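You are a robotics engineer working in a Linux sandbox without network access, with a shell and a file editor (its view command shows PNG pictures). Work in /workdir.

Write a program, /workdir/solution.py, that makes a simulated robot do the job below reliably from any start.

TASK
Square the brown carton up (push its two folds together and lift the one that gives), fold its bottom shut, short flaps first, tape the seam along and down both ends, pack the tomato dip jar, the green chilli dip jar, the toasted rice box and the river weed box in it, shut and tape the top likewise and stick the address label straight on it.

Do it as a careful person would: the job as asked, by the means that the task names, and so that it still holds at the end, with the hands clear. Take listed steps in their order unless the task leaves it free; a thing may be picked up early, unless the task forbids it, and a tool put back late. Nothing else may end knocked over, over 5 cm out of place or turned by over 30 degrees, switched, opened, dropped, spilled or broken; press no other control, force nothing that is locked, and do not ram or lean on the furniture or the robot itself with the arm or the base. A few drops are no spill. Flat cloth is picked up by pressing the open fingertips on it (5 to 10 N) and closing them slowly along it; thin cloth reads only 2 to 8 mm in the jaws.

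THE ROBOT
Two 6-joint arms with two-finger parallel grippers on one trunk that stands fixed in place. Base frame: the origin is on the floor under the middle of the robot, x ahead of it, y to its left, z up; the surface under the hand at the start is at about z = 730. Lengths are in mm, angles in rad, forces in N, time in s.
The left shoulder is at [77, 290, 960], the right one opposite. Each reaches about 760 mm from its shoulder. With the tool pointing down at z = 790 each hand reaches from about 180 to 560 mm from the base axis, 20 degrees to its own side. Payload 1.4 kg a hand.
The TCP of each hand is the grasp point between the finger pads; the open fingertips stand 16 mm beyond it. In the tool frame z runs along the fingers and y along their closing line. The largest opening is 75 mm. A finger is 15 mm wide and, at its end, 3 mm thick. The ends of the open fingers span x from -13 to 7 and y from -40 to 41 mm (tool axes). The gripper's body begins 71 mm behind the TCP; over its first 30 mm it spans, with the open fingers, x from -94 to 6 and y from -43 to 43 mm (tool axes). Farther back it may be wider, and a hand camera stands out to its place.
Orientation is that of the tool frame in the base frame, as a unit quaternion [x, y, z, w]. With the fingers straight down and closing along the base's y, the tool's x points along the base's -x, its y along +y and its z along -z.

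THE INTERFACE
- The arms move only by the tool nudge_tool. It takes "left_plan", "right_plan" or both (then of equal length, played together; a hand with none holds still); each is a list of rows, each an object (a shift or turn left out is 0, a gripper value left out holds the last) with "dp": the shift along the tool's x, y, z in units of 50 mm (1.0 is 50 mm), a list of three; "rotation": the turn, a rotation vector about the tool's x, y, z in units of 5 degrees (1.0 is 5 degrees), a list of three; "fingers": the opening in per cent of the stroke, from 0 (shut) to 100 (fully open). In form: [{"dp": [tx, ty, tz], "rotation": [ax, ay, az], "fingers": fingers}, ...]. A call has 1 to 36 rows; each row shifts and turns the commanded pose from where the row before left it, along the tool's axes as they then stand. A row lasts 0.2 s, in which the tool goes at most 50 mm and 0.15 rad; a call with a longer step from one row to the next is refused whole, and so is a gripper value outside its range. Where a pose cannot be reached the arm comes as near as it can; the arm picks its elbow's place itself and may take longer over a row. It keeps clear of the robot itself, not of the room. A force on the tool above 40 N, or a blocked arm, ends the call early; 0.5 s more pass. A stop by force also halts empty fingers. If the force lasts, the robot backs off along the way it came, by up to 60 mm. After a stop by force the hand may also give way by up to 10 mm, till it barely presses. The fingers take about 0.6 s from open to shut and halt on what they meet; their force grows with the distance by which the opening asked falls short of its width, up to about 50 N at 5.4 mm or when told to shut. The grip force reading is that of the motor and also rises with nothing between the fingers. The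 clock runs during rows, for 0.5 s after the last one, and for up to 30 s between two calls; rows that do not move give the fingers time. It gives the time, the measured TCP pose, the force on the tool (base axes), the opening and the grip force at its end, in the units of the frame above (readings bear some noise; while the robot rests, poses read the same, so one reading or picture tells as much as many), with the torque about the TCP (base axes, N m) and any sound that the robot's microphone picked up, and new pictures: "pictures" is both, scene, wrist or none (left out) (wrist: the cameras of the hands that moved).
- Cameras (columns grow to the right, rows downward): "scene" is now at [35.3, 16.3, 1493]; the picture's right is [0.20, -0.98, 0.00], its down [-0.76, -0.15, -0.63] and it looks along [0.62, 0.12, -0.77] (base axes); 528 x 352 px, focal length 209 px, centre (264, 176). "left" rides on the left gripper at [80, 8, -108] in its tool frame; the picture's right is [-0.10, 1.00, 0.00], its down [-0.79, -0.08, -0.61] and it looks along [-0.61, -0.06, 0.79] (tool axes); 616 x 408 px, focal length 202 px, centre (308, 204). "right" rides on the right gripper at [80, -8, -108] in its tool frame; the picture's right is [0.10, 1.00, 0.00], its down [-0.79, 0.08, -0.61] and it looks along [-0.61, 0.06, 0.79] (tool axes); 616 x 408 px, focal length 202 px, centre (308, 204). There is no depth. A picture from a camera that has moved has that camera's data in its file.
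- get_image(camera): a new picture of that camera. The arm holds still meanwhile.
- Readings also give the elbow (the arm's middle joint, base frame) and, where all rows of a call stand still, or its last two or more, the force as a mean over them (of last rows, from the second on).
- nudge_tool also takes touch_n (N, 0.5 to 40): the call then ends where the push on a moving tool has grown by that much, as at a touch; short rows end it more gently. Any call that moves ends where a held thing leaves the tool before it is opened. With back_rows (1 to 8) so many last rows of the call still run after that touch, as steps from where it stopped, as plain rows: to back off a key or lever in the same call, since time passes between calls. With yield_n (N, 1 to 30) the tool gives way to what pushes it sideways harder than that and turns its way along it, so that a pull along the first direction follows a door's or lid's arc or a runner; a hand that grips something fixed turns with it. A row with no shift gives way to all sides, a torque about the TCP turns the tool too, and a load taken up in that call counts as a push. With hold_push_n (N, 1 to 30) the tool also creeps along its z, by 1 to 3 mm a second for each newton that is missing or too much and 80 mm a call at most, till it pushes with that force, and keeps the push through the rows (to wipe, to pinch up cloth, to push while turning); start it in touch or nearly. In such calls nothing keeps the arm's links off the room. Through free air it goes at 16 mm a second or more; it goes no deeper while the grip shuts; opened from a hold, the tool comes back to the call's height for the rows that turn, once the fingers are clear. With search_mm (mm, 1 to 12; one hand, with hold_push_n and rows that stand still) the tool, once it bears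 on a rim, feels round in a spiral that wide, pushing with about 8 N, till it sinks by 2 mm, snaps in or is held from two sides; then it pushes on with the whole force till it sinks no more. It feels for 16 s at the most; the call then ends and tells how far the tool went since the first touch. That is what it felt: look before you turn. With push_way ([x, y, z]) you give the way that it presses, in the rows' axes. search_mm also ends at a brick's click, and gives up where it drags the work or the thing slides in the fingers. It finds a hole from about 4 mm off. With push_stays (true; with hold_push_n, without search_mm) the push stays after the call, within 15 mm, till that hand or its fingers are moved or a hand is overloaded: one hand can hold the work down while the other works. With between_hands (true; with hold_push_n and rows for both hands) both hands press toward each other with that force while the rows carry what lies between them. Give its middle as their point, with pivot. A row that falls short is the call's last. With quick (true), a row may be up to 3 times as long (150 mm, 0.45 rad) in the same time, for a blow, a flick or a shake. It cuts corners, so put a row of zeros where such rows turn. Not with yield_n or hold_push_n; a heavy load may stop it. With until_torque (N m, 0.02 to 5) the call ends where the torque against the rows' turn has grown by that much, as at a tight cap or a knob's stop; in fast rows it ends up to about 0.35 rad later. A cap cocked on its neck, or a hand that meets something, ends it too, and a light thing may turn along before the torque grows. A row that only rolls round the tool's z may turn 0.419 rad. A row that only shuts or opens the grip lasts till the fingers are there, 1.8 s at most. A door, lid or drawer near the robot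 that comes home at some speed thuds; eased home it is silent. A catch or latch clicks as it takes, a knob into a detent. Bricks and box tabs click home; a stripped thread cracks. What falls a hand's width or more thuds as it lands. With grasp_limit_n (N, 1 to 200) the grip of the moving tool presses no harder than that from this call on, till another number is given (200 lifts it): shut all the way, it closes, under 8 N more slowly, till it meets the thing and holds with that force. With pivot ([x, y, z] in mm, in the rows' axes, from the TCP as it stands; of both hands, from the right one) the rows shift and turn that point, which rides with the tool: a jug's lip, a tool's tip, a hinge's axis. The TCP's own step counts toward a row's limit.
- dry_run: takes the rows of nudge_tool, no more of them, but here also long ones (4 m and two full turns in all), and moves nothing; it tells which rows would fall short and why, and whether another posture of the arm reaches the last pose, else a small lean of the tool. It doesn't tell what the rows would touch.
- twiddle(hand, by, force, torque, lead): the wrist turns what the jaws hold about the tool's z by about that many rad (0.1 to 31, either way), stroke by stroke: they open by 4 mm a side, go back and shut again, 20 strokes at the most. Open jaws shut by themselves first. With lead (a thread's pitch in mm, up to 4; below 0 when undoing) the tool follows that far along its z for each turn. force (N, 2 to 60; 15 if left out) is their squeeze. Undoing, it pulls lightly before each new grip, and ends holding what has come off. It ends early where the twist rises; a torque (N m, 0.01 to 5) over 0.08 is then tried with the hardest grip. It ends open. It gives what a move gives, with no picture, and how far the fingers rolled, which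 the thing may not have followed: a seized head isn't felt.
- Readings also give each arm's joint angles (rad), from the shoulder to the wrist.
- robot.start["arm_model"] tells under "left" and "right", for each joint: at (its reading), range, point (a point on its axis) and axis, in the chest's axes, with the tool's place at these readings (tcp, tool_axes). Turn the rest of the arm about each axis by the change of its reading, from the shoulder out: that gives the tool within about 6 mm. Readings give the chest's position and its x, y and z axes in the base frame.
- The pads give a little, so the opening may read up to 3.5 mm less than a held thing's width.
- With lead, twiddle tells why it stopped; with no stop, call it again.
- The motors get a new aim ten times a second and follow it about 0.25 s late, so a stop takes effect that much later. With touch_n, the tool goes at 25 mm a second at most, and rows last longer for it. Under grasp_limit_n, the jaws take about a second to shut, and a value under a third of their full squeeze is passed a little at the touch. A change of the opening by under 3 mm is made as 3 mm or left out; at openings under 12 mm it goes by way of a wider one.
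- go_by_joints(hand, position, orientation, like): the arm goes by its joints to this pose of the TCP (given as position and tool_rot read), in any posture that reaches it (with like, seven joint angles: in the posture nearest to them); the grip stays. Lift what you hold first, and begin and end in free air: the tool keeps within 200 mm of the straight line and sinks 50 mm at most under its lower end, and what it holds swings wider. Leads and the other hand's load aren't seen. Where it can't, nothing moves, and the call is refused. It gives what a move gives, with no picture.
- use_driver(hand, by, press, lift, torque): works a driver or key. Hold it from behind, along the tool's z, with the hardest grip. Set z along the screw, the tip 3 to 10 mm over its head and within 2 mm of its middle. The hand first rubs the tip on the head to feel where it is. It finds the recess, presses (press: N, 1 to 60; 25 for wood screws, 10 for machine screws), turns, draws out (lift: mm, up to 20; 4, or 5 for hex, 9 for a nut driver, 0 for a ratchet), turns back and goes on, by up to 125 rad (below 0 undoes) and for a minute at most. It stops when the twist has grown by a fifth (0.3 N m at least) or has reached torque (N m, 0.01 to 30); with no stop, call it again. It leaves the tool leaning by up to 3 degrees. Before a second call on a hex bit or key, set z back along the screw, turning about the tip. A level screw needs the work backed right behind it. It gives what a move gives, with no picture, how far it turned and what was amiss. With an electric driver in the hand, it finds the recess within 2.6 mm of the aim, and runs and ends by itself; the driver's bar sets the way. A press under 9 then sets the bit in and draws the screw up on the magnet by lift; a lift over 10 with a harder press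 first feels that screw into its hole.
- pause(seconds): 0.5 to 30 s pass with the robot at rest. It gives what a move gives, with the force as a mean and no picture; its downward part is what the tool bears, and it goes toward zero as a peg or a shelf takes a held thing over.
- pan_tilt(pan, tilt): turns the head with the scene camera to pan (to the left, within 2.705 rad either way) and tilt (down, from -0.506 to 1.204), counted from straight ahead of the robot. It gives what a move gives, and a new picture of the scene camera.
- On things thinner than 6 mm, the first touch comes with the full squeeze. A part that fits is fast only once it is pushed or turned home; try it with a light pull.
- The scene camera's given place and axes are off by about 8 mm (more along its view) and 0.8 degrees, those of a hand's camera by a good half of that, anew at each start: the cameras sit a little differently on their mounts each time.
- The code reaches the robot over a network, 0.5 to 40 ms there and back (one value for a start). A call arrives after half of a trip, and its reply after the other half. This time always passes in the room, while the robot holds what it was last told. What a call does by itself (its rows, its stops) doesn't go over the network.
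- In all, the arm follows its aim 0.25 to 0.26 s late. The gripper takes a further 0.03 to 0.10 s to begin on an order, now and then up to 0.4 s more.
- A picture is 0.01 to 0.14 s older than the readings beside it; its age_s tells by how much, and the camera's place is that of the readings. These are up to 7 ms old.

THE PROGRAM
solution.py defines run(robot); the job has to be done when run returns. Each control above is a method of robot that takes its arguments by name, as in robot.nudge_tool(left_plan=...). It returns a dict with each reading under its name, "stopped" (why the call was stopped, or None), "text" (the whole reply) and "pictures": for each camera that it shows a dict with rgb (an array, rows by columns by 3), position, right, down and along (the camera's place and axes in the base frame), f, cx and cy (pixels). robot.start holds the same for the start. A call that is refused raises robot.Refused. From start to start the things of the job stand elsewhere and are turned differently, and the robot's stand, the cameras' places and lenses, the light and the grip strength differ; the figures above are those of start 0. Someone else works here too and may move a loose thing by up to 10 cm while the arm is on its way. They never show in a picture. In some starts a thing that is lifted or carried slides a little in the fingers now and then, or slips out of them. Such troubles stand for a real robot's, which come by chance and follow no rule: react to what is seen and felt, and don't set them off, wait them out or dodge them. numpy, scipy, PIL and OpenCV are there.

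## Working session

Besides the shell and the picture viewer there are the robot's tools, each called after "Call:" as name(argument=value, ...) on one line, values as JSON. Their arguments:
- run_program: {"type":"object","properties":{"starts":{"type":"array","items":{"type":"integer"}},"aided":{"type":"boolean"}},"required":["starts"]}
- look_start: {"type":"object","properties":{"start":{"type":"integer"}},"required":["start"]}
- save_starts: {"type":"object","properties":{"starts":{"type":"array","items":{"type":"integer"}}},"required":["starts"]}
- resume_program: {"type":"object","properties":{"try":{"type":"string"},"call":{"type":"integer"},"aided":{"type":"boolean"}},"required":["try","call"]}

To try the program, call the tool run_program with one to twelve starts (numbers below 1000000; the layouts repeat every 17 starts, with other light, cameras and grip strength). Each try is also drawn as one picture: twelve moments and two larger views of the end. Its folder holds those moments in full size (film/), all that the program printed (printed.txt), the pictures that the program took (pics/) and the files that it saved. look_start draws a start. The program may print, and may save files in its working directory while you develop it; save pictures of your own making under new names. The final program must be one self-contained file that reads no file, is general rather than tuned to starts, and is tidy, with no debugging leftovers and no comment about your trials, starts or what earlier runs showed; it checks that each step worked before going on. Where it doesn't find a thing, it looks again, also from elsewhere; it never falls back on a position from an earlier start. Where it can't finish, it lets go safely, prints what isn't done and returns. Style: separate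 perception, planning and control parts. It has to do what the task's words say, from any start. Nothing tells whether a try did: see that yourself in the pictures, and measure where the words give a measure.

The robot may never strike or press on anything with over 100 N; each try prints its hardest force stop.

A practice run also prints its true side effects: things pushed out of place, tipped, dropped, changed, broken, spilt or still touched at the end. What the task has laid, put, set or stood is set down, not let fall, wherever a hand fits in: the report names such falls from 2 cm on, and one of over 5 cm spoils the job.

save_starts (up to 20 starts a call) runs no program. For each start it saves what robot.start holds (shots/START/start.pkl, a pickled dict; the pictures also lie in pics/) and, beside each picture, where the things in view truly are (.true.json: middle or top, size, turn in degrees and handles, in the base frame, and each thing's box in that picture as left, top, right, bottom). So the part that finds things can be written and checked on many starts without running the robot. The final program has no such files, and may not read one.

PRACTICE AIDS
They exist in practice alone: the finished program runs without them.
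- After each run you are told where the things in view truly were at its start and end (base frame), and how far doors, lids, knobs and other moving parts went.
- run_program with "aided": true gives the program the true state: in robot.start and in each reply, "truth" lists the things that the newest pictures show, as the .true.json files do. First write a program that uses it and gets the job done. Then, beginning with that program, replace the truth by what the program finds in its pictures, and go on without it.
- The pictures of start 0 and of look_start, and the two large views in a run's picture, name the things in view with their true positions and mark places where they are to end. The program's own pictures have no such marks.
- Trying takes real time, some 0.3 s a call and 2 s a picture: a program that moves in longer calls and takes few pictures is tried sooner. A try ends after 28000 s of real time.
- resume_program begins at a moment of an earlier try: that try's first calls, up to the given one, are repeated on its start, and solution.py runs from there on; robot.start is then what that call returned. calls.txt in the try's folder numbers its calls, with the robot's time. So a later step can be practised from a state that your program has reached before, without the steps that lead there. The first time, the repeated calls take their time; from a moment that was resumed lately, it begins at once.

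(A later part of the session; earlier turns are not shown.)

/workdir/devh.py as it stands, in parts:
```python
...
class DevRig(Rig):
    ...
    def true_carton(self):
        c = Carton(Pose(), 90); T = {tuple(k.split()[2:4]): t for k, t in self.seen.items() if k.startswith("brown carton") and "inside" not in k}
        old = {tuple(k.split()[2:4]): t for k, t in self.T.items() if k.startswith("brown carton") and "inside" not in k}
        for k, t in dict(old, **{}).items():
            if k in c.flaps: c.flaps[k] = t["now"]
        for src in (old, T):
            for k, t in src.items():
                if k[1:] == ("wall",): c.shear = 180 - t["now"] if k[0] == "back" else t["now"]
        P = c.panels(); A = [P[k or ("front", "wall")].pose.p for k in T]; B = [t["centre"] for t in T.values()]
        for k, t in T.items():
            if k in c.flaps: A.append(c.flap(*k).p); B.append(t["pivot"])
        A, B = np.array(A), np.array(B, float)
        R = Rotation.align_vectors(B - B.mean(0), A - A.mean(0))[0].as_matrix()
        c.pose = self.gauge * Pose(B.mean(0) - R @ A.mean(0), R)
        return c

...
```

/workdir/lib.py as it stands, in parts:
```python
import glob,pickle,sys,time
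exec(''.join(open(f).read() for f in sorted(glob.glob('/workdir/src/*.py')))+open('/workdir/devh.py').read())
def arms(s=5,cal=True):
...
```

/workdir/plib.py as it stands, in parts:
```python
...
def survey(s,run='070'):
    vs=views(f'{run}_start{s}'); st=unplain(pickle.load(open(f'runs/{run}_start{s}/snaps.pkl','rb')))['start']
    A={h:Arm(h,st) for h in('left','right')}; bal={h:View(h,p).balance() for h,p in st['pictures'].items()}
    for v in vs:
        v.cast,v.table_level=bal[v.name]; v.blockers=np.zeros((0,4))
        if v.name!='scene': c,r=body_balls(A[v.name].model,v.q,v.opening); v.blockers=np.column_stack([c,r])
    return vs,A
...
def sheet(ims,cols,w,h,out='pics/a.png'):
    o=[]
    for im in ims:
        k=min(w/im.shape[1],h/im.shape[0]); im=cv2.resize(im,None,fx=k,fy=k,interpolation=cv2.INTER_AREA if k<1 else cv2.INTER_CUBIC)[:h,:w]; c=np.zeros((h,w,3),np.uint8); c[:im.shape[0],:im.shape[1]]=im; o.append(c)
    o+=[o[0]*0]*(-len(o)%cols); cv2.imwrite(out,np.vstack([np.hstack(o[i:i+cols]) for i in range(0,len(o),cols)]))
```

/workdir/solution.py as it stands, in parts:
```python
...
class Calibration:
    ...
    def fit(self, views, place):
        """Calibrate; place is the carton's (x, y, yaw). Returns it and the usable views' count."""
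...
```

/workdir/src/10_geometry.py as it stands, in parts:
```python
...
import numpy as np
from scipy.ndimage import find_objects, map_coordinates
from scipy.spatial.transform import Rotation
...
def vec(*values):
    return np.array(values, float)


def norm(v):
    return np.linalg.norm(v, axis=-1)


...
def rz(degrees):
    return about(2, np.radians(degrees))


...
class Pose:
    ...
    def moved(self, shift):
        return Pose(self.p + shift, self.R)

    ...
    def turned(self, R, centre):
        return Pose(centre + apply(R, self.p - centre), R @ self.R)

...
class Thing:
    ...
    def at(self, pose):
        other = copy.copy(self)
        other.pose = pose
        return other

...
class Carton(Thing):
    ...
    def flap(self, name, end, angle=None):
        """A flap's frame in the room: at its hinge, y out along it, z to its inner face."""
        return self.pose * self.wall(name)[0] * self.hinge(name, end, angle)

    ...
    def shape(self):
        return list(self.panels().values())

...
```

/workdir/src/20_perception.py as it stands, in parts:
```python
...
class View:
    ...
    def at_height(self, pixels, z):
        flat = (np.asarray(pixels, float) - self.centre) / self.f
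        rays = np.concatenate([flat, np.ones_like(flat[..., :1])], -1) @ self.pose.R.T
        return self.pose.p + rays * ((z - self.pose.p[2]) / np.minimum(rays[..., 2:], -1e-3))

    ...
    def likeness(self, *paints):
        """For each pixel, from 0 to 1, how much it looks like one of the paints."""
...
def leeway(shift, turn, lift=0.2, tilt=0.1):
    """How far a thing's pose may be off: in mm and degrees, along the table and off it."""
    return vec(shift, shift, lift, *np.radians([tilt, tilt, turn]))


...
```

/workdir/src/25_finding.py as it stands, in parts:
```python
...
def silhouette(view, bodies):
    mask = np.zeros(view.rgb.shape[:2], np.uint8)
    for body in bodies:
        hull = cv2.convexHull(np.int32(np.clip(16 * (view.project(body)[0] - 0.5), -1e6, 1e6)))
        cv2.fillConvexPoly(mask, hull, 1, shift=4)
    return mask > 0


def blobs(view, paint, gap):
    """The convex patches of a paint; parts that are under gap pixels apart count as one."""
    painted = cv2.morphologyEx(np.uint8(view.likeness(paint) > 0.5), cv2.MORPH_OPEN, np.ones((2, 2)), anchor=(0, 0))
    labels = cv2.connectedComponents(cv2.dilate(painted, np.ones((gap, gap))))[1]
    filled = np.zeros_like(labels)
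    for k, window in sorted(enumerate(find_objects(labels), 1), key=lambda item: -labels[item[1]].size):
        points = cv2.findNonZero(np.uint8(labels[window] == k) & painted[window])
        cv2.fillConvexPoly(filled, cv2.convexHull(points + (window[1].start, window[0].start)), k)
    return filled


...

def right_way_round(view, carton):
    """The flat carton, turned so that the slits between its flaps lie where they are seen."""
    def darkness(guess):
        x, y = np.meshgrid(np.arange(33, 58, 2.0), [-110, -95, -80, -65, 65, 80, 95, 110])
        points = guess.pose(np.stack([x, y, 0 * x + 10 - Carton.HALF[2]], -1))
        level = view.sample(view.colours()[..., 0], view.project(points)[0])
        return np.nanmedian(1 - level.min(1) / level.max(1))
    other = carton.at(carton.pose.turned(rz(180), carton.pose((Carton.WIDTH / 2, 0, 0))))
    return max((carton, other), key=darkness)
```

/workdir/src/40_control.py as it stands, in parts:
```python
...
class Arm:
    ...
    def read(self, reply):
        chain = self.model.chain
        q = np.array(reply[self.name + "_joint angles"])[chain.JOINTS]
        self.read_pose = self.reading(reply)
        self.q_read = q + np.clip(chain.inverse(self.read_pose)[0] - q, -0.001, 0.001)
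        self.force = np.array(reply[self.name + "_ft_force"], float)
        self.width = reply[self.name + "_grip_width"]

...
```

```bash
cd /workdir && python - <<'E'
from plib import *
ims=[survey(s)[0][2].rgb[...,::-1] for s in (0,1,2,5)]
sheet(ims,2,792,528)
E
```

```text
(no output)
```

View /workdir/pics/a.png

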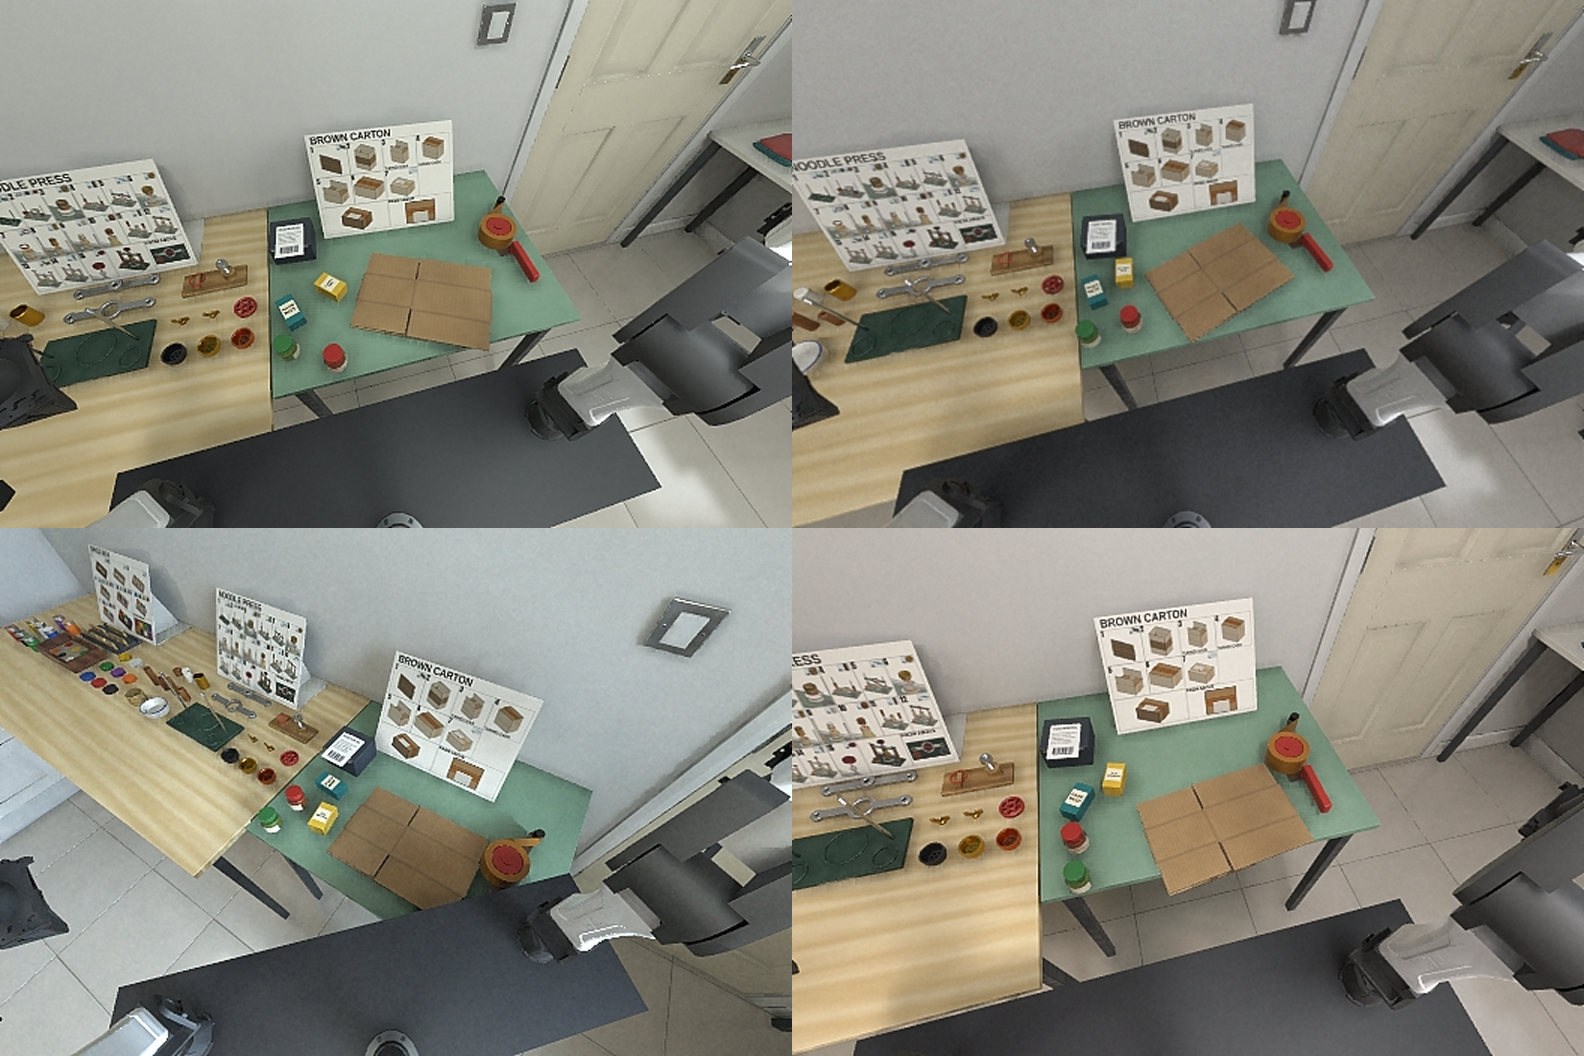

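```bash
cd /workdir && python - <<'E'
import re
s=open('src/25_finding.py').read()
a=s.index('def blobs('); b=s.index('def right_way_round')
s=s[:a]+'''def patches(view, paint, gap):
    """The convex outlines of a paint's patches; parts that are under gap pixels apart count as one."""
    painted = cv2.morphologyEx(np.uint8(view.likeness(paint) > 0.5), cv2.MORPH_OPEN, np.ones((2, 2)), anchor=(0, 0))
    labels = cv2.connectedComponents(cv2.dilate(painted, np.ones((gap, gap))))[1]
    return [cv2.convexHull(cv2.findNonZero(np.uint8(labels[window] == k) & painted[window])
                           + (window[1].start, window[0].start))
            for k, window in enumerate(find_objects(labels), 1)]


def search(view, thing, allowed, turns=None):
    """Seek a thing anywhere on the table, resting as it did. Returns the best fit, or None."""
    bodies = thing.bodies()
    anchor = (np.vstack(bodies) if isinstance(thing, Carton) else bodies[0]).mean(0)
    area = cv2.contourArea(cv2.convexHull(np.float32(np.vstack(bodies)[:, :2])))
    labels, places, guesses = np.zeros(view.rgb.shape[:2], np.int32), [], []
    for outline in patches(view, thing.paints[0], 1 + int(thing.PRINT * view.f / (view.pose.p[2] - anchor[2] + 60))):
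        moments = cv2.moments(outline)
        if moments["m00"] > 10:
            place = view.at_height(vec(moments["m10"], moments["m01"]) / moments["m00"] + 0.5, anchor[2])
            if 0.12 < moments["m00"] * (norm(place - view.pose.p) / view.f) ** 2 / area < 8 and allowed(place):
                places.append(place)
                cv2.fillConvexPoly(labels, outline, len(places))
    sizes = np.bincount(labels.ravel())
    for place in places:
        for turn in thing.turns if turns is None else turns:
            mask = silhouette(view, [(body - anchor) @ rz(turn).T + place for body in bodies])
            touched = np.unique(labels[mask])
            overlap = (mask & (labels > 0)).sum() / (mask.sum() + sizes[touched[touched > 0]].sum() + 1)
            guesses.append((overlap, thing.pose.turned(rz(turn), anchor).moved(place - anchor)))
    guesses.sort(key=lambda guess: -guess[0])
    fits = [Fit([view], thing.at(pose), leeway(15, 12), 30 if area > 2e4 else 14)
            for overlap, pose in guesses[:4] if overlap > max(0.15, 0.7 * guesses[0][0])]
    fits = [fit for fit in fits if fit.quality > 0.45 and fit.count > 7 and allowed(fit.thing.pose.p)]
    return max(fits, key=lambda fit: fit.quality, default=None)


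'''+s[b:]
s=s.replace("from scipy.ndimage","from scipy.ndimage")
open('src/25_finding.py','w').write(s)
E
python t_survey.py; cat maps.py | head -40
```

```text
0  7 [ 3. -6.]  | tape [-5. -2.]0 | addr [ 1. -3.]-1 | toma [2. 3.] | gree [4. 3.] | rive [3. 1.]0 | toas [ 3. -0.]7
0 26 7 [-0. -3.]  | tape [0. 0.]2 | addr [-0.  1.]1 | toma [-1.  0.] | gree [-0.  1.] | rive [-0.  1.]2 | toas [2. 1.]9
0 26 6s 7 [-2. -4.]  | tape [ 1. -1.]1 | addr [1. 0.]0 | toma [-0.  0.] | gree [0. 1.] | rive [0. 0.]0 | toas [0. 1.]1
0 26 8s 7 [-2. -3.]  | tape [ 1. -1.]1 | addr [1. 0.]0 | toma [-0.  0.] | gree [-0.  1.] | rive [-0.  0.]0 | toas [1. 0.]1
   z [-0.3 -0.7 -1.   0.4 -1.5 -0.1  0.5]
2  6 [10. -1.]  | addr [18. -8.]-1 | toma [17. -3.] | gree [20.  1.] | rive [17. -5.]-3 | toas [16. -2.]-3
5  7 [-11.   0.]  | tape [ 1. -5.]-1 | addr [10. -4.]-1 | toma [ 9. -3.] | gree [ 8. -2.] | rive [ 9. -2.]-1 | toas [11. -3.]0
5 27 7 [-2. -1.]  | tape [ 1. -1.]0 | addr [-2.  2.]0 | toma [-1. -0.] | gree [-1. -0.] | rive [-1.  2.]0 | toas [2. 2.]0
5 27 6s 7 [-5. -2.]  | tape [ 0. -1.]0 | addr [-1. -0.]0 | toma [ 0. -0.] | gree [1. 0.] | rive [-0.  0.]0 | toas [1. 1.]0
5 27 8s 7 [-5. -2.]  | tape [ 0. -0.]0 | addr [-1. -0.]-1 | toma [ 1. -0.] | gree [1. 0.] | rive [-0.  0.]0 | toas [1. 1.]0
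   z [ 0.1 -0.9 -0.8 -1.4 -1.  -0.2 -0.6]
7  7 [-10.  -5.]  | tape [ 2. -6.]1 | addr [ 4. -3.]0 | toma [ 4. -3.] | gree [ 5. -2.] | rive [ 4. -3.]1 | toas [ 6. -3.]-1
7 27 7 [-1. -3.]  | tape [2. 1.]1 | addr [-3.  3.]0 | toma [-2. -1.] | gree [-2.  0.] | rive [-2.  2.]1 | toas [0. 2.]0
7 27 6s 7 [-3. -5.]  | tape [ 0. -2.]1 | addr [1. 0.]0 | toma [ 0. -0.] | gree [1. 0.] | rive [ 1. -0.]0 | toas [1. 1.]0
7 27 8s 7 [-4. -4.]  | tape [ 0. -2.]1 | addr [1. 0.]0 | toma [ 0. -0.] | gree [1. 0.] | rive [ 1. -0.]0 | toas [1. 1.]0
   z [-0.1  0.5 -1.1 -0.1 -0.6  0.4 -0.1]
from lib import *
import json
T=pickle.load(open('things.pkl','rb'))
print(list(T[5].keys())); print(T[5]['address label'])
W,H=330,300
def px(p): return np.stack([(520-p[...,1])*.27,(1080-p[...,0])*.27],-1).astype(np.int32)
ims=[]
for s in range(17):
    im=np.full((H,W,3),255,np.uint8)
    for g in range(200,1000,200): cv2.line(im,tuple(px(vec(g,520)).tolist()),tuple(px(vec(g,-700)).tolist()),(225,225,225))
    for g in range(-600,500,200): cv2.line(im,tuple(px(vec(0,g)).tolist()),tuple(px(vec(1080,g)).tolist()),(225,225,225) if g else (170,170,170))
    for k,t in T[s].items():
        P=Pose(t['centre'],rz(t['yaw'])); h=vec(*t.get('size',(20,20,20)))/2
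        col=(0,0,255) if 'tomato' in k else (0,160,0) if 'chilli' in k else (0,190,220) if 'rice' in k else (160,160,0) if 'weed' in k else (120,120,120)
        if 'gun' in k:
            for so in Gun.SOLIDS[:3]:
                so=so.placed(P); cv2.polylines(im,[px(so.pose(vec((1,1,0),(1,-1,0),(-1,-1,0),(-1,1,0))*so.half))],True,(0,0,200))
        else: cv2.polylines(im,[px(P(vec((1,1,0),(1,-1,0),(-1,-1,0),(-1,1,0))*h))],True,col,2)
    tr={t['name']:t for t in (lambda j: j if isinstance(j,list) else j['things'])(json.load(open(f'shots/{s}/pics/000_scene.true.json')))}
    b=object.__new__(DevRig); b.seen=b.T=tr; b.gauge=Pose(); c=b.true_carton()
    for k,so in c.panels().items():
        if k[0] in('left','back'):
            so=so.placed(c.pose); cv2.polylines(im,[px(so.pose(vec((1,1,0),(1,-1,0),(-1,-1,0),(-1,1,0))*so.half))],True,(30,90,160) if k[1]!='bottom' else (200,0,200))
    for y in(300,-300): cv2.circle(im,tuple(px(vec(60,y)).tolist()),5,(0,0,0),-1)
    cv2.putText(im,str(s),(5,20),0,.7,(0,0,0),2); cv2.rectangle(im,(0,0),(W-1,H-1),(0,0,0)); ims.append(im[40:])
ims.append(ims[0]*0)
cv2.imwrite('pics/a.png',np.vstack([np.hstack(ims[i:i+6]) for i in range(0,18,6)]))
```

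```bash
cd /workdir && sed -i 's/for so in Gun.SOLIDS\[:3\]/for so in Gun().shape[:3]/' maps.py && python - <<'E'
s=open('/workdir/devh.py').read()
s=s.replace("A.append(c.flap(*k).p)","A.append(c.flap(*k).p)")
E
python maps.py
```

```text
['tomato dip jar', 'green chilli dip jar', 'toasted rice box', 'river weed box', 'address label', 'black die', 'brass die', 'red tape gun', 'copper die', 'wing nut', 'noodle press base', 'label feeder', 'carton leaflet', 'hand wheel']
{'name': 'address label', 'centre': [736.0, 132.0, 805.0], 'size': [76.0, 114.0, 0.0], 'yaw': -97.0, 'tilt': 0, 'foot_top_z': [804.0, 806.0]}
```

View /workdir/pics/a.png

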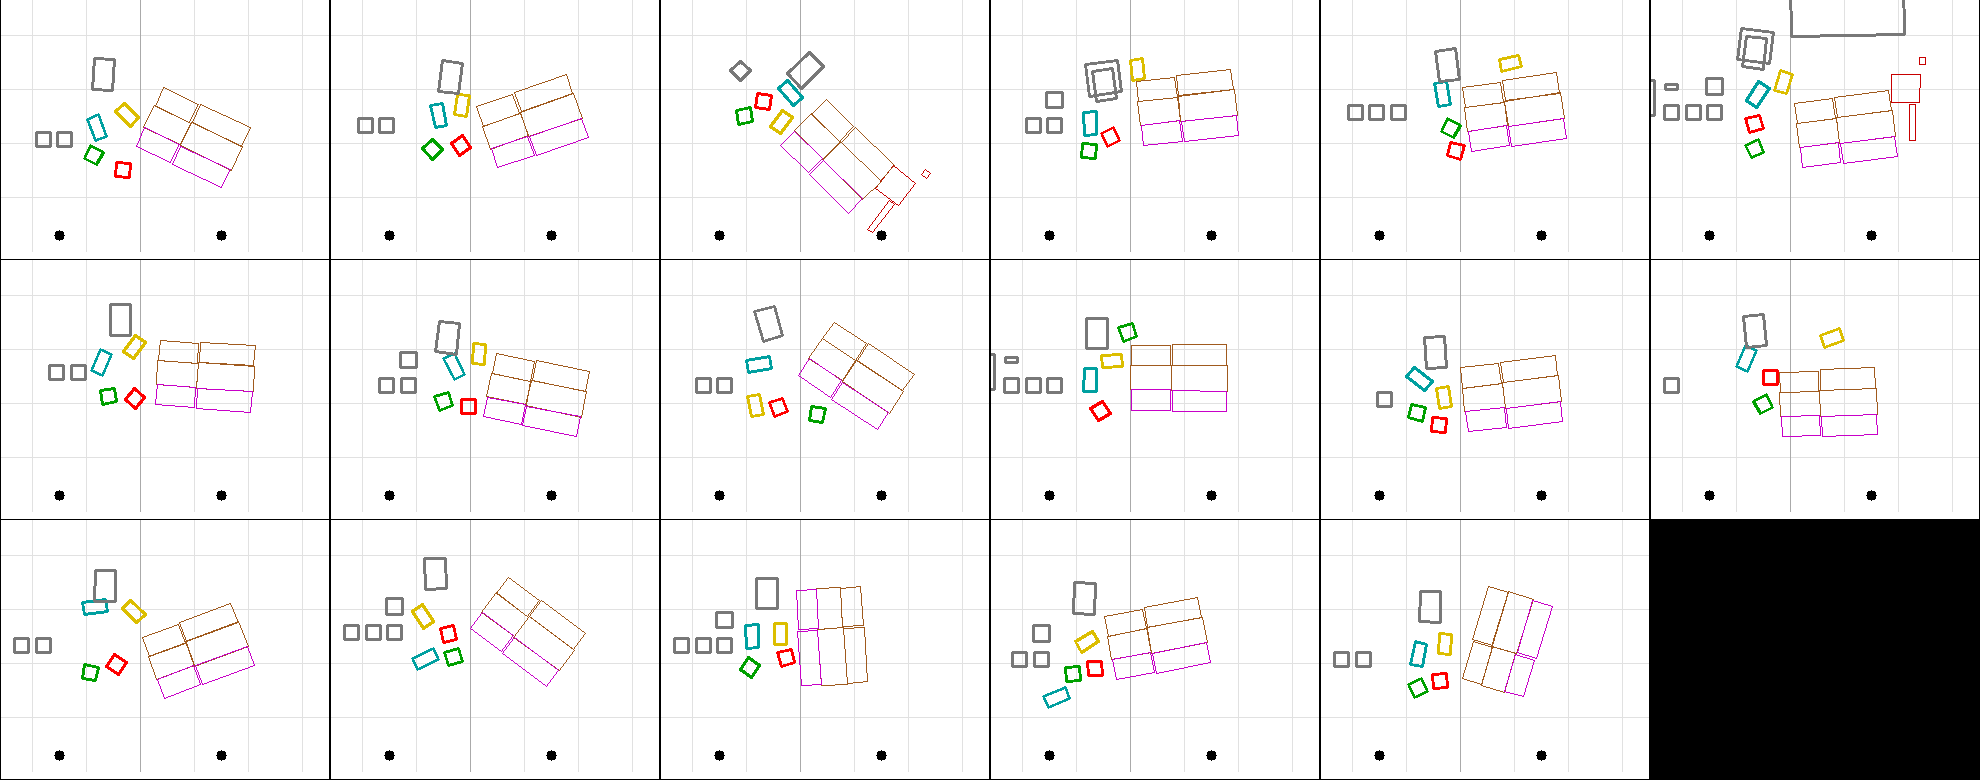

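```bash
cd /workdir && for r in 029 039 040 041 042 043; do echo "#### $r"; python - $r <<'E'
import sys,glob,re
f=glob.glob(f'runs/{sys.argv[1]}_*/solution.py')[0]; s=open(f).read()
i=s.rfind('RESUME=') ; j=s.rfind('def main')
print(s[min(i,j) if i>0 and j-i<3000 else j:])
E
done
```

```text
#### 029
RESUME=('019_start5',52)
def main(b):
    L,R=b.left,b.right
    c=b.box()
    b.go(R,Pose((250,-480,950),down()),carton=c)
    u,a,f,bend=grid(np.linspace(-40,40,5),range(-70,71,10),(0,180),(-20,-28,-35))
    H=Pose(np.stack([u,53+0*u,0*u],-1),rz(a)@axes(-Y,X)@rz(f))
    G0=c.flap('back','bottom')*H; Gb=c.flap('back','bottom',bend)*H
    goal=Pose((460,-190,TABLE+123),rz(0)@rx(-90))
    Pin=c.pose*Pose(G0.p,Gb.R); Pb=c.pose*Gb
    m=b.space(L,70,carton=c).rate(Pose.stack([Pin.backed(55),Pin.backed(25),Pin],1),enough=8)
    m=np.minimum(m,b.space(L,26).rate(Pose.stack([Pb,Pb.moved(40*Z)]+[(goal*G0).moved(40*Z),(goal*G0).backed(60),goal*G0],1)))
    i=int(np.argmax(m+bend/100-np.abs(u)/300-np.abs(a)/500)); print(u[i],a[i],f[i],bend[i],m[i]); H=H[i]; Pin=Pin[i]; Pb=Pb[i]; bend=bend[i]
    b.go(L,Pin.backed(55),70,carton=c); b.settle(L); b.state('pre')
    b.move(left=Pin,speed=80); b.box('at')
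    b.move(left=Go(Pb.moved(8*Z),30),speed=60)
    b.grip(L,0); b.state('grip'); b.box('gripped')
    way=[]
    for t in np.linspace(0,1,7)[1:]:
        P=c.pose.towards(goal,t); low=min(P(vec(x,123,z))[2] for x in (-105,105) for z in (-78,78))
        way.append(P.moved((TABLE+min(35,t*120)-low)*Z)*c.flap('back','bottom',bend*max(0,1-3*t))*H)
    b.move(left=way[:2]); b.box('1/3'); b.move(left=way[2:4]); b.box('2/3'); b.move(left=way[4:]); b.box('above'); b.state()
    G=c.flap('back','bottom')*H
    b.move(left=goal*G,speed=50); b.settle(L); b.box('down'); b.state()
    b.grip(L,30); b.box('open'); b.move(left=(goal*G).backed(70),speed=80); b.box('off')

#### 039
RESUME=('038_start5',212)
def main(b):
    L,R=b.left,b.right
    c=b.box('released')
    b.park(R,carton=c)
    angs=(0,12,24,36,48,60,70,80,90)
    pl=plan_push(b,c,L,'front','bottom',angs,0,away=-Y,both='back'); pr=plan_push(b,c,R,'back','bottom',angs,0,away=Y,both='front')
    b.go(L,pl(0,15)[0],0,carton=c); b.go(R,pr(-7,15)[0],0,carton=c); b.settle(L,R)
    ways={a:[Go(f(t)[0],push=f(t)[1]*flap_torque(t,1.2)/.062*(t>0)) for t in angs] for a,f in ((L,pl),(R,pr))}
    print('clear',[round(float(distance_between(*[body_balls(a.model,a.model.inverse(f(t)[0])[0],0) for a,f in ((L,pl),(R,pr))]))) for t in (0,48,70,90)])
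    b.watch=lambda:(b.state(f'{norm(L.model.stiffness(L.q,FINGERTIP)@(L.model.forward(L.q_goal+L.lead)(FINGERTIP)-L.pose(FINGERTIP))):.0f}'),b.box() if b.n%3==0 else 0)
    b.steer(ways,tries=2); b.watch=None; b.box('end'); b.look('left'); b.look('right')

#### 040
RESUME=('038_start5',212)
def main(b):
    L,R=b.left,b.right
    c=b.box('released')
    b.park(R,carton=c)
    g=hold_flap(b,c,L,'front','bottom',Y,turn=70); c=b.box()
    c,at,a=crease(b,c,R,'right','bottom',97,L,along=30)
    b.box('down')
    for t in (25,50,75):
        b.move(left=Go(c.pose*c.flap('front','bottom',t)*g,push=-4*Z,at=vec(0,0,0)),speed=50,spin=.4); b.state(); b.box(t)
    b.move(right=[Go(push=0*Z),R.goal.moved(60*Z)],speed=70); c=b.box('up')
    c,at,a=crease(b,c,R,'back','bottom',88,L,along=30,pin=3)
    b.box('down')
    relax(b,c,R,at,a,40,L); c=b.box('free')

#### 041
RESUME=('040_start5',236)
def main(b):
    L,R=b.left,b.right
    c=b.box()
    gl=(c.pose*c.flap('front','bottom')).inverse()*L.pose
    g=hold_flap(b,c,R,'back','bottom',-Y,turn=80); b.box()
    turn_flap(b,c,R,'back','bottom',g,(25,50,70,84)); b.state(); b.box()
    turn_flap(b,c,L,'front','bottom',gl,(84,)); b.state(); b.box()
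    let_go(b,c,L,'front','bottom',gl,(65,44)); c2=b.box()
    let_go(b,c,R,'back','bottom',g,(65,44)); c=b.box()
    b.park(R,carton=c)
    at=plan_shut(b,c,'bottom',-55,L)
    b.go(L,at(20)[0],75,carton=c); b.settle(L); c=b.box('ready'); b.state()
    for a,f in ((45,3),(55,8),(65,13),(75,17),(85,20),(90,22),(90,26),(90,18)):
        P,t=at(a); b.move(left=Go(P,opening=min(75,2*(75-64*sin(a))-3),push=-f*Z,at=t),speed=50); b.state(f'{a} {f}',arms=[L]); b.box()

#### 042
RESUME=('041_start5',260)
def main(b):
    L,R=b.left,b.right
    c=b.box()
    at=plan_shut(b,c,'bottom',-55,L)
    b.watch=lambda:b.state(f'{L.push}',arms=[L])
    for a in (40,50,58,66,74,82,90):
        P,t=at(a); b.lean(L,[Go(P,opening=min(75,2*(75-64*sin(a))-3),at=t)],within=7 if a<90 else 2,tries=4); b.box(a)

#### 043
RESUME=('042_start5',261)
def main(b):
    L,R=b.left,b.right
    c=b.box()
    at=plan_shut(b,c,'bottom',-55,L)
    top=c.pose((0,-51.5,0))[2]; P0,t=at(90); op=75
    for i in range(22):
        h=L.pose(t)[2]-top
        op=min(op,np.interp(h,(4,14,24,32,38),(24,32,46,60,75)))
        goal=max(h-12,-3)
        b.move(left=Go(P0.moved(goal*Z),op,L.push,t),speed=70)
        lag=L.goal(t)-L.pose(t); push=L.push+.9*L.model.stiffness(L.q,t)@lag; L.push=push*min(1,28/norm(push))
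        b.state(f'h{L.pose(t)[2]-top:.0f} {L.push}',arms=[L])
        if i%3==2: b.box()
        if goal<0 and norm(L.push)>27.9: break
    b.box()
```

```bash
cd /workdir && for r in 044 054 061 069; do echo "#### $r"; python - $r <<'E'
import sys,glob,re
f=glob.glob(f'runs/{sys.argv[1]}_*/solution.py')[0]; s=open(f).read()
i=s.rfind('RESUME=') ; j=s.rfind('def main')
print(s[min(i,j) if i>0 and j-i<3000 else j:])
E
done; cat runs/043*/printed.txt | cut -c1-200 | tail -22
```

```text
#### 044
RESUME=('041_start5',256)
def main(b):
    L,R=b.left,b.right
    c=b.box(); b.park(R,carton=c)
    g=hold_flap(b,c,L,'front','bottom',Y); G=c.flap('front','bottom')*g
    goal=standing(470,-150,-70,'bottom')
    b.move(left=[c.pose.towards(goal,t).moved(22*Z)*G for t in (0,.33,.66,1)]+[(goal*G).moved(1*Z)],speed=100); b.settle(L,within=3,tries=1)
    b.grip(L,30); b.move(left=(goal*G).backed(55)); c=b.box('moved')
    b.park(L,carton=c); b.box()
    G0=gun_pose(b); g=take_gun(b,G0,Pose((-48,-16,27),down(0,30)),c)
    G1=G0.turned(rz(48-heading(G0.R[:,0])),G0(Gun.BALANCE))
    b.move(right=[(G0*g).moved(30*Z),(G0.towards(G1,.5)*g).moved(30*Z),(G1*g).moved(30*Z)],speed=100)
    lay_gun(b,G1,g); b.park(R,carton=c); b.box(); G=gun_pose(b); G=G if G.gap(G1)[1]<.5 else G1; print(G.p,heading(G.R[:,0]),G1.p, b.T['red tape gun'])
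    g=take_gun(b,G,Pose((-70,-16,27),down(180,-12)),c)
    b.move(right=(G*g).moved(60*Z),speed=60); b.state(); b.look('right'); b.box(); print(b.T['red tape gun'])
    b.mem['g']=g; b.mem['G']=G

#### 054
RESUME=('044_start5',298)
def main(b):
    L,R=b.left,b.right
    b.anchor(L); b.anchor(R)
    c=b.box(); g=b.mem['g']; R.held=gun_balls(g)
    shut_both(b,c,'bottom')
    c=b.box(); S=seam(c,'bottom'); b.mem['drag']=0
    b.go(R,gun_at(S,-145,-55,-25)*g,carton=c,skip=('gun',)); b.settle(R)
    roll(b,S,g,[(-120,-55,-25,0,0),(-120,-55,-25,0,2.5)])
    roll(b,S,g,[(-120,-30,-25,0,2.5)])
    roll(b,S,g,[(-120,-8,-25,0,2.5)])
    roll(b,S,g,[(-120,-3,-25,5,1.2),(-116,7,-25,45,1.2)])
    roll(b,S,g,[(-105,12,-22,90,1.5),(-95,12,-20,90,3)])
    roll(b,S,g,[(-55,12,-10,90,4)])
    roll(b,S,g,[(-15,12,0,90,4)])
    b.look('left')
    b.bear(L,0*Z); b.move(left=L.goal.moved(30*Z).backed(60),speed=100); b.park(L,carton=c,skip=('gun',))
    c=b.box(); S=seam(c,'bottom')
    roll(b,S,g,[(20,12,18,90,4)])
    roll(b,S,g,[(55,12,36,90,4)])
    roll(b,S,g,[(88,12,55,90,4)])
    c=b.box(); S=seam(c,'bottom')
    roll(b,S,g,[(98,12,58,90,1.5)])
    roll(b,S,g,[(104,11,60,95,.5)])
    roll(b,S,g,[(111,8,60,120,.3)])
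    roll(b,S,g,[(116,2,60,150,.3)])
    c=b.box()
    roll(b,S,g,[(115,-8,60,180,0)])
    roll(b,S,g,[(108,-20,60,180,0)])
    c=b.box()
    roll(b,S,g,[(98,-35,60,180,0),(88,-55,60,180,0)])
    c=b.box(); b.spy(L,S((105,0,-20)),S.R@vec(150,-150,120),carton=c,skip=('gun',)); S=seam(c,'bottom')
    roll(b,S,g,[(118,-55,45,180,0)])
    roll(b,S,g,[(118,-55,35,180,0)])
    roll(b,S,g,[(118,-55,27,180,0)])
    b.move(right=[Go(gun_at(S,128,-55,30)*g,push=0*Z),gun_at(S,160,-55,35)*g],speed=60)
    b.go(R,gun_at(S,-220,60,-10)*g,carton=c,skip=('gun',))
    c=b.box(); b.spy(L,S((105,0,-20)),S.R@vec(150,0,120),carton=c)

#### 061
RESUME=('060_start5',455)
def main(b):
    L,R=b.left,b.right
    c=b.box(); g=b.mem['g']
    def lab(tag,cam='scene'):
        b.look(cam); t=b.seen.get('address label'); print(f'[{b.n}]',tag,t and {k:v for k,v in t.items() if k not in('name','box','size')},'tip',b.gauge.local(L.pose(FINGERTIP)),'lag',L.lag,L.force)
    G=on_table(580,-440,48); b.go(R,(G*g).moved(60*Z),carton=c,skip=('gun',)); lay_gun(b,G,g); R.held=None; b.look('scene')
    S=seam(c,'bottom'); along=-S.R[:,0]
    t=b.T['address label']; at=b.gauge(t['centre']); at[2]=S.p[2]+1
    p,s,r=grid(range(0,41,10),range(-40,41,10),range(-90,91,30)); Rm=down(heading(at-R.model.chain.base),p)@rx(s)@rz(r)
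    tip=FINGER[np.argmin((Rm@FINGER[:4].T)[:,2],-1)]; P=tip_pose(at+15*along,Rm,tip)
    i=b.space(R,0,carton=c,touch=True,free_balls=14,skip=('label',)).best(Pose.stack([P,P.moved(40*Z),P.moved(-50*along)],1)[:,:2],1+Rm[:,2,2]); P=P[i]; tip=tip[i]; print(p[i],s[i],r[i])
    b.go(R,P.moved(40*Z),0,carton=c,skip=('label',)); b.settle(R); b.move(right=P,speed=40); b.bear(R,-6*Z,tip); lab('pressed'); lab('pressed','right')
    H=L.goal
    for d in (10,20,35,50):
        b.move(left=H.moved(-d*along),speed=30); lab(d)
    lab('','left'); b.move(left=H.moved(-70*along+50*Z),speed=60); lab('away'); lab('away','left'); lab('away','right'); b.box()

#### 069
RESUME=('062_start5',490)
def main(b):
    L,R=b.left,b.right; op=0
    c=b.box(); Xw=c.pose.R[:,0]; away=c.pose.R[:,2]; G={}; n={L:Xw,R:-Xw}; A=c.pose((0,11,-52))
    for arm in (L,R):
        a,s,r=grid((25,35,45),range(-60,61,15),range(0,360,15)); Rr=axes(n[arm],Z)@rz(s)@ry(-a)@rz(r); nl=np.swapaxes(Rr,1,2)@n[arm]
        F4=FINGER[:4]; tip=F4[np.argmax(nl@F4.T,1)]; P=tip_pose(A-108.5*n[arm],Rr,tip)
        sp=b.space(arm,op,carton=c,touch=True,other=False,skip=('label',)); i=sp.best(Pose.stack([P,P.moved(-25*n[arm]),P.moved(60*away+80*Z)],1),5*np.maximum(0,.05-nl[:,0])+a/100); G[arm]=P[i],tip[i]; print(arm.name,a[i],s[i],r[i],nl[i]*100,tip[i])
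        b.go(arm,P[i].moved(-25*n[arm]),op,carton=c,skip=('label',))
    def go(d,h,F,gap=0,sp=50): b.move(**{a.name:Go(G[a][0].moved(d*away+h*Z-gap*n[a]),push=F*n[a],at=G[a][1]) for a in(L,R)},speed=sp)
    def say(t):
        b.look('scene'); c=b.true_carton(); print(f'[{b.n}]',t,c.pose.p.round(0),'X',(100*c.pose.R[:,0]).round(0),'Y',(100*c.pose.R[:,1]).round(0),*[c.pose.local(a.pose(FINGERTIP)).round(0) for a in(L,R)],*[a.lag.round(0) for a in (L,R)])
    go(0,0,0); go(0,0,5.5); say('pinch')
    for d,h in ((8,25),(25,50),(40,70),(50,82),(60,60),(70,35),(70,17)): go(d,h,5.5); say((d,h))
    go(70,17,0); go(70,17,0,25); say('free')

[272] h16 [ 0.4 -1.7 -8.5] | L tip[422.2 -39.4 924.1] lag[-4.1  4.5 -7.9] F[ 0. -1.  6.] w40.6
[273] h11 [ 0.4 -1.6 -9.5] | L tip[420.7 -38.5 919. ] lag[-2.6  3.6 -7. ] F[0. 1. 8.] w34.8
[274]  box [419. -85. 852.] X [   0. -100.    0.] Y [   3.   -0. -100.] shear 87 Fb=78 Ft=-27 Rb=89 Bb=76 Lb=89
[275] h0 [ 0.7 -1.4 -9.8] | L tip[416.1 -37.1 908.8] lag[ 2.1  2.2 -1.8] F[-2.  2.  9.] w29.8
[276] h-2 [ 0.8 -1.4 -9.8] | L tip[417.5 -35.7 905.9] lag[ 0.7  0.8 -0.6] F[ 0. -1.  8.] w24.0
[277] h-3 [ 0.8 -1.2 -9.8] | L tip[417.6 -35.7 905.7] lag[ 0.5  0.8 -0.4] F[-0.  0.  9.] w24.0
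[278]  box [420. -85. 852.] X [   0. -100.    0.] Y [   3.   -0. -100.] shear 87 Fb=90 Ft=-27 Rb=90 Bb=90 Lb=90
[279] h-3 [ 0.8 -1.1 -9.8] | L tip[417.8 -35.6 905.5] lag[ 0.3  0.7 -0.3] F[-2.  1.  9.] w24.0
[280] h-3 [ 0.9 -0.9 -9.7] | L tip[417.5 -35.9 905.3] lag[ 0.7  1.  -0.1] F[-1.  0.  8.] w24.0
[281] h-3 [ 0.9 -0.8 -9.7] | L tip[417.8 -35.4 905.4] lag[ 0.4  0.5 -0.2] F[ 0. -1.  8.] w24.0
[282]  box [420. -85. 852.] X [   0. -100.    0.] Y [   3.   -0. -100.] shear 87 Fb=90 Ft=-27 Rb=90 Bb=90 Lb=90
[283] h-3 [ 0.9 -0.7 -9.7] | L tip[417.8 -35.3 905.4] lag[ 0.4  0.4 -0.2] F[ 0. -2.  9.] w24.0
[284] h-3 [ 1.  -0.6 -9.7] | L tip[417.8 -35.4 905.4] lag[ 0.4  0.5 -0.2] F[ 0. -1.  8.] w24.0
[285] h-3 [ 1.  -0.6 -9.7] | L tip[417.8 -35.2 905.2] lag[ 0.4  0.3 -0. ] F[-0. -1.  8.] w24.0
[286]  box [420. -85. 852.] X [   0. -100.    0.] Y [   3.    0. -100.] shear 87 Fb=90 Ft=-27 Rb=90 Bb=90 Lb=90
[287] h-3 [ 1.  -0.5 -9.7] | L tip[417.7 -35.2 905.2] lag[ 0.4  0.3 -0. ] F[ 1. -1.  7.] w24.0
[288] h-3 [ 1.  -0.4 -9.6] | L tip[417.8 -35.3 905.2] lag[0.4 0.4 0. ] F[-1. -1.  9.] w24.0
[289] h-3 [ 1.1 -0.4 -9.7] | L tip[417.9 -35.1 905.5] lag[ 0.3  0.2 -0.3] F[-1. -1.  8.] w24.0
[290]  box [420. -85. 852.] X [   0. -100.    0.] Y [   3.    0. -100.] shear 87 Fb=90 Ft=-27 Rb=90 Bb=90 Lb=90
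[291] h-3 [ 1.1 -0.4 -9.7] | L tip[417.8 -35.2 905.5] lag[ 0.3  0.3 -0.3] F[ 1. -1.  8.] w24.0
[292]  box [420. -85. 852.] X [   0. -100.    0.] Y [   3.    0. -100.] shear 87 Fb=90 Ft=-27 Rb=90 Bb=90 Lb=90
calls 292
```

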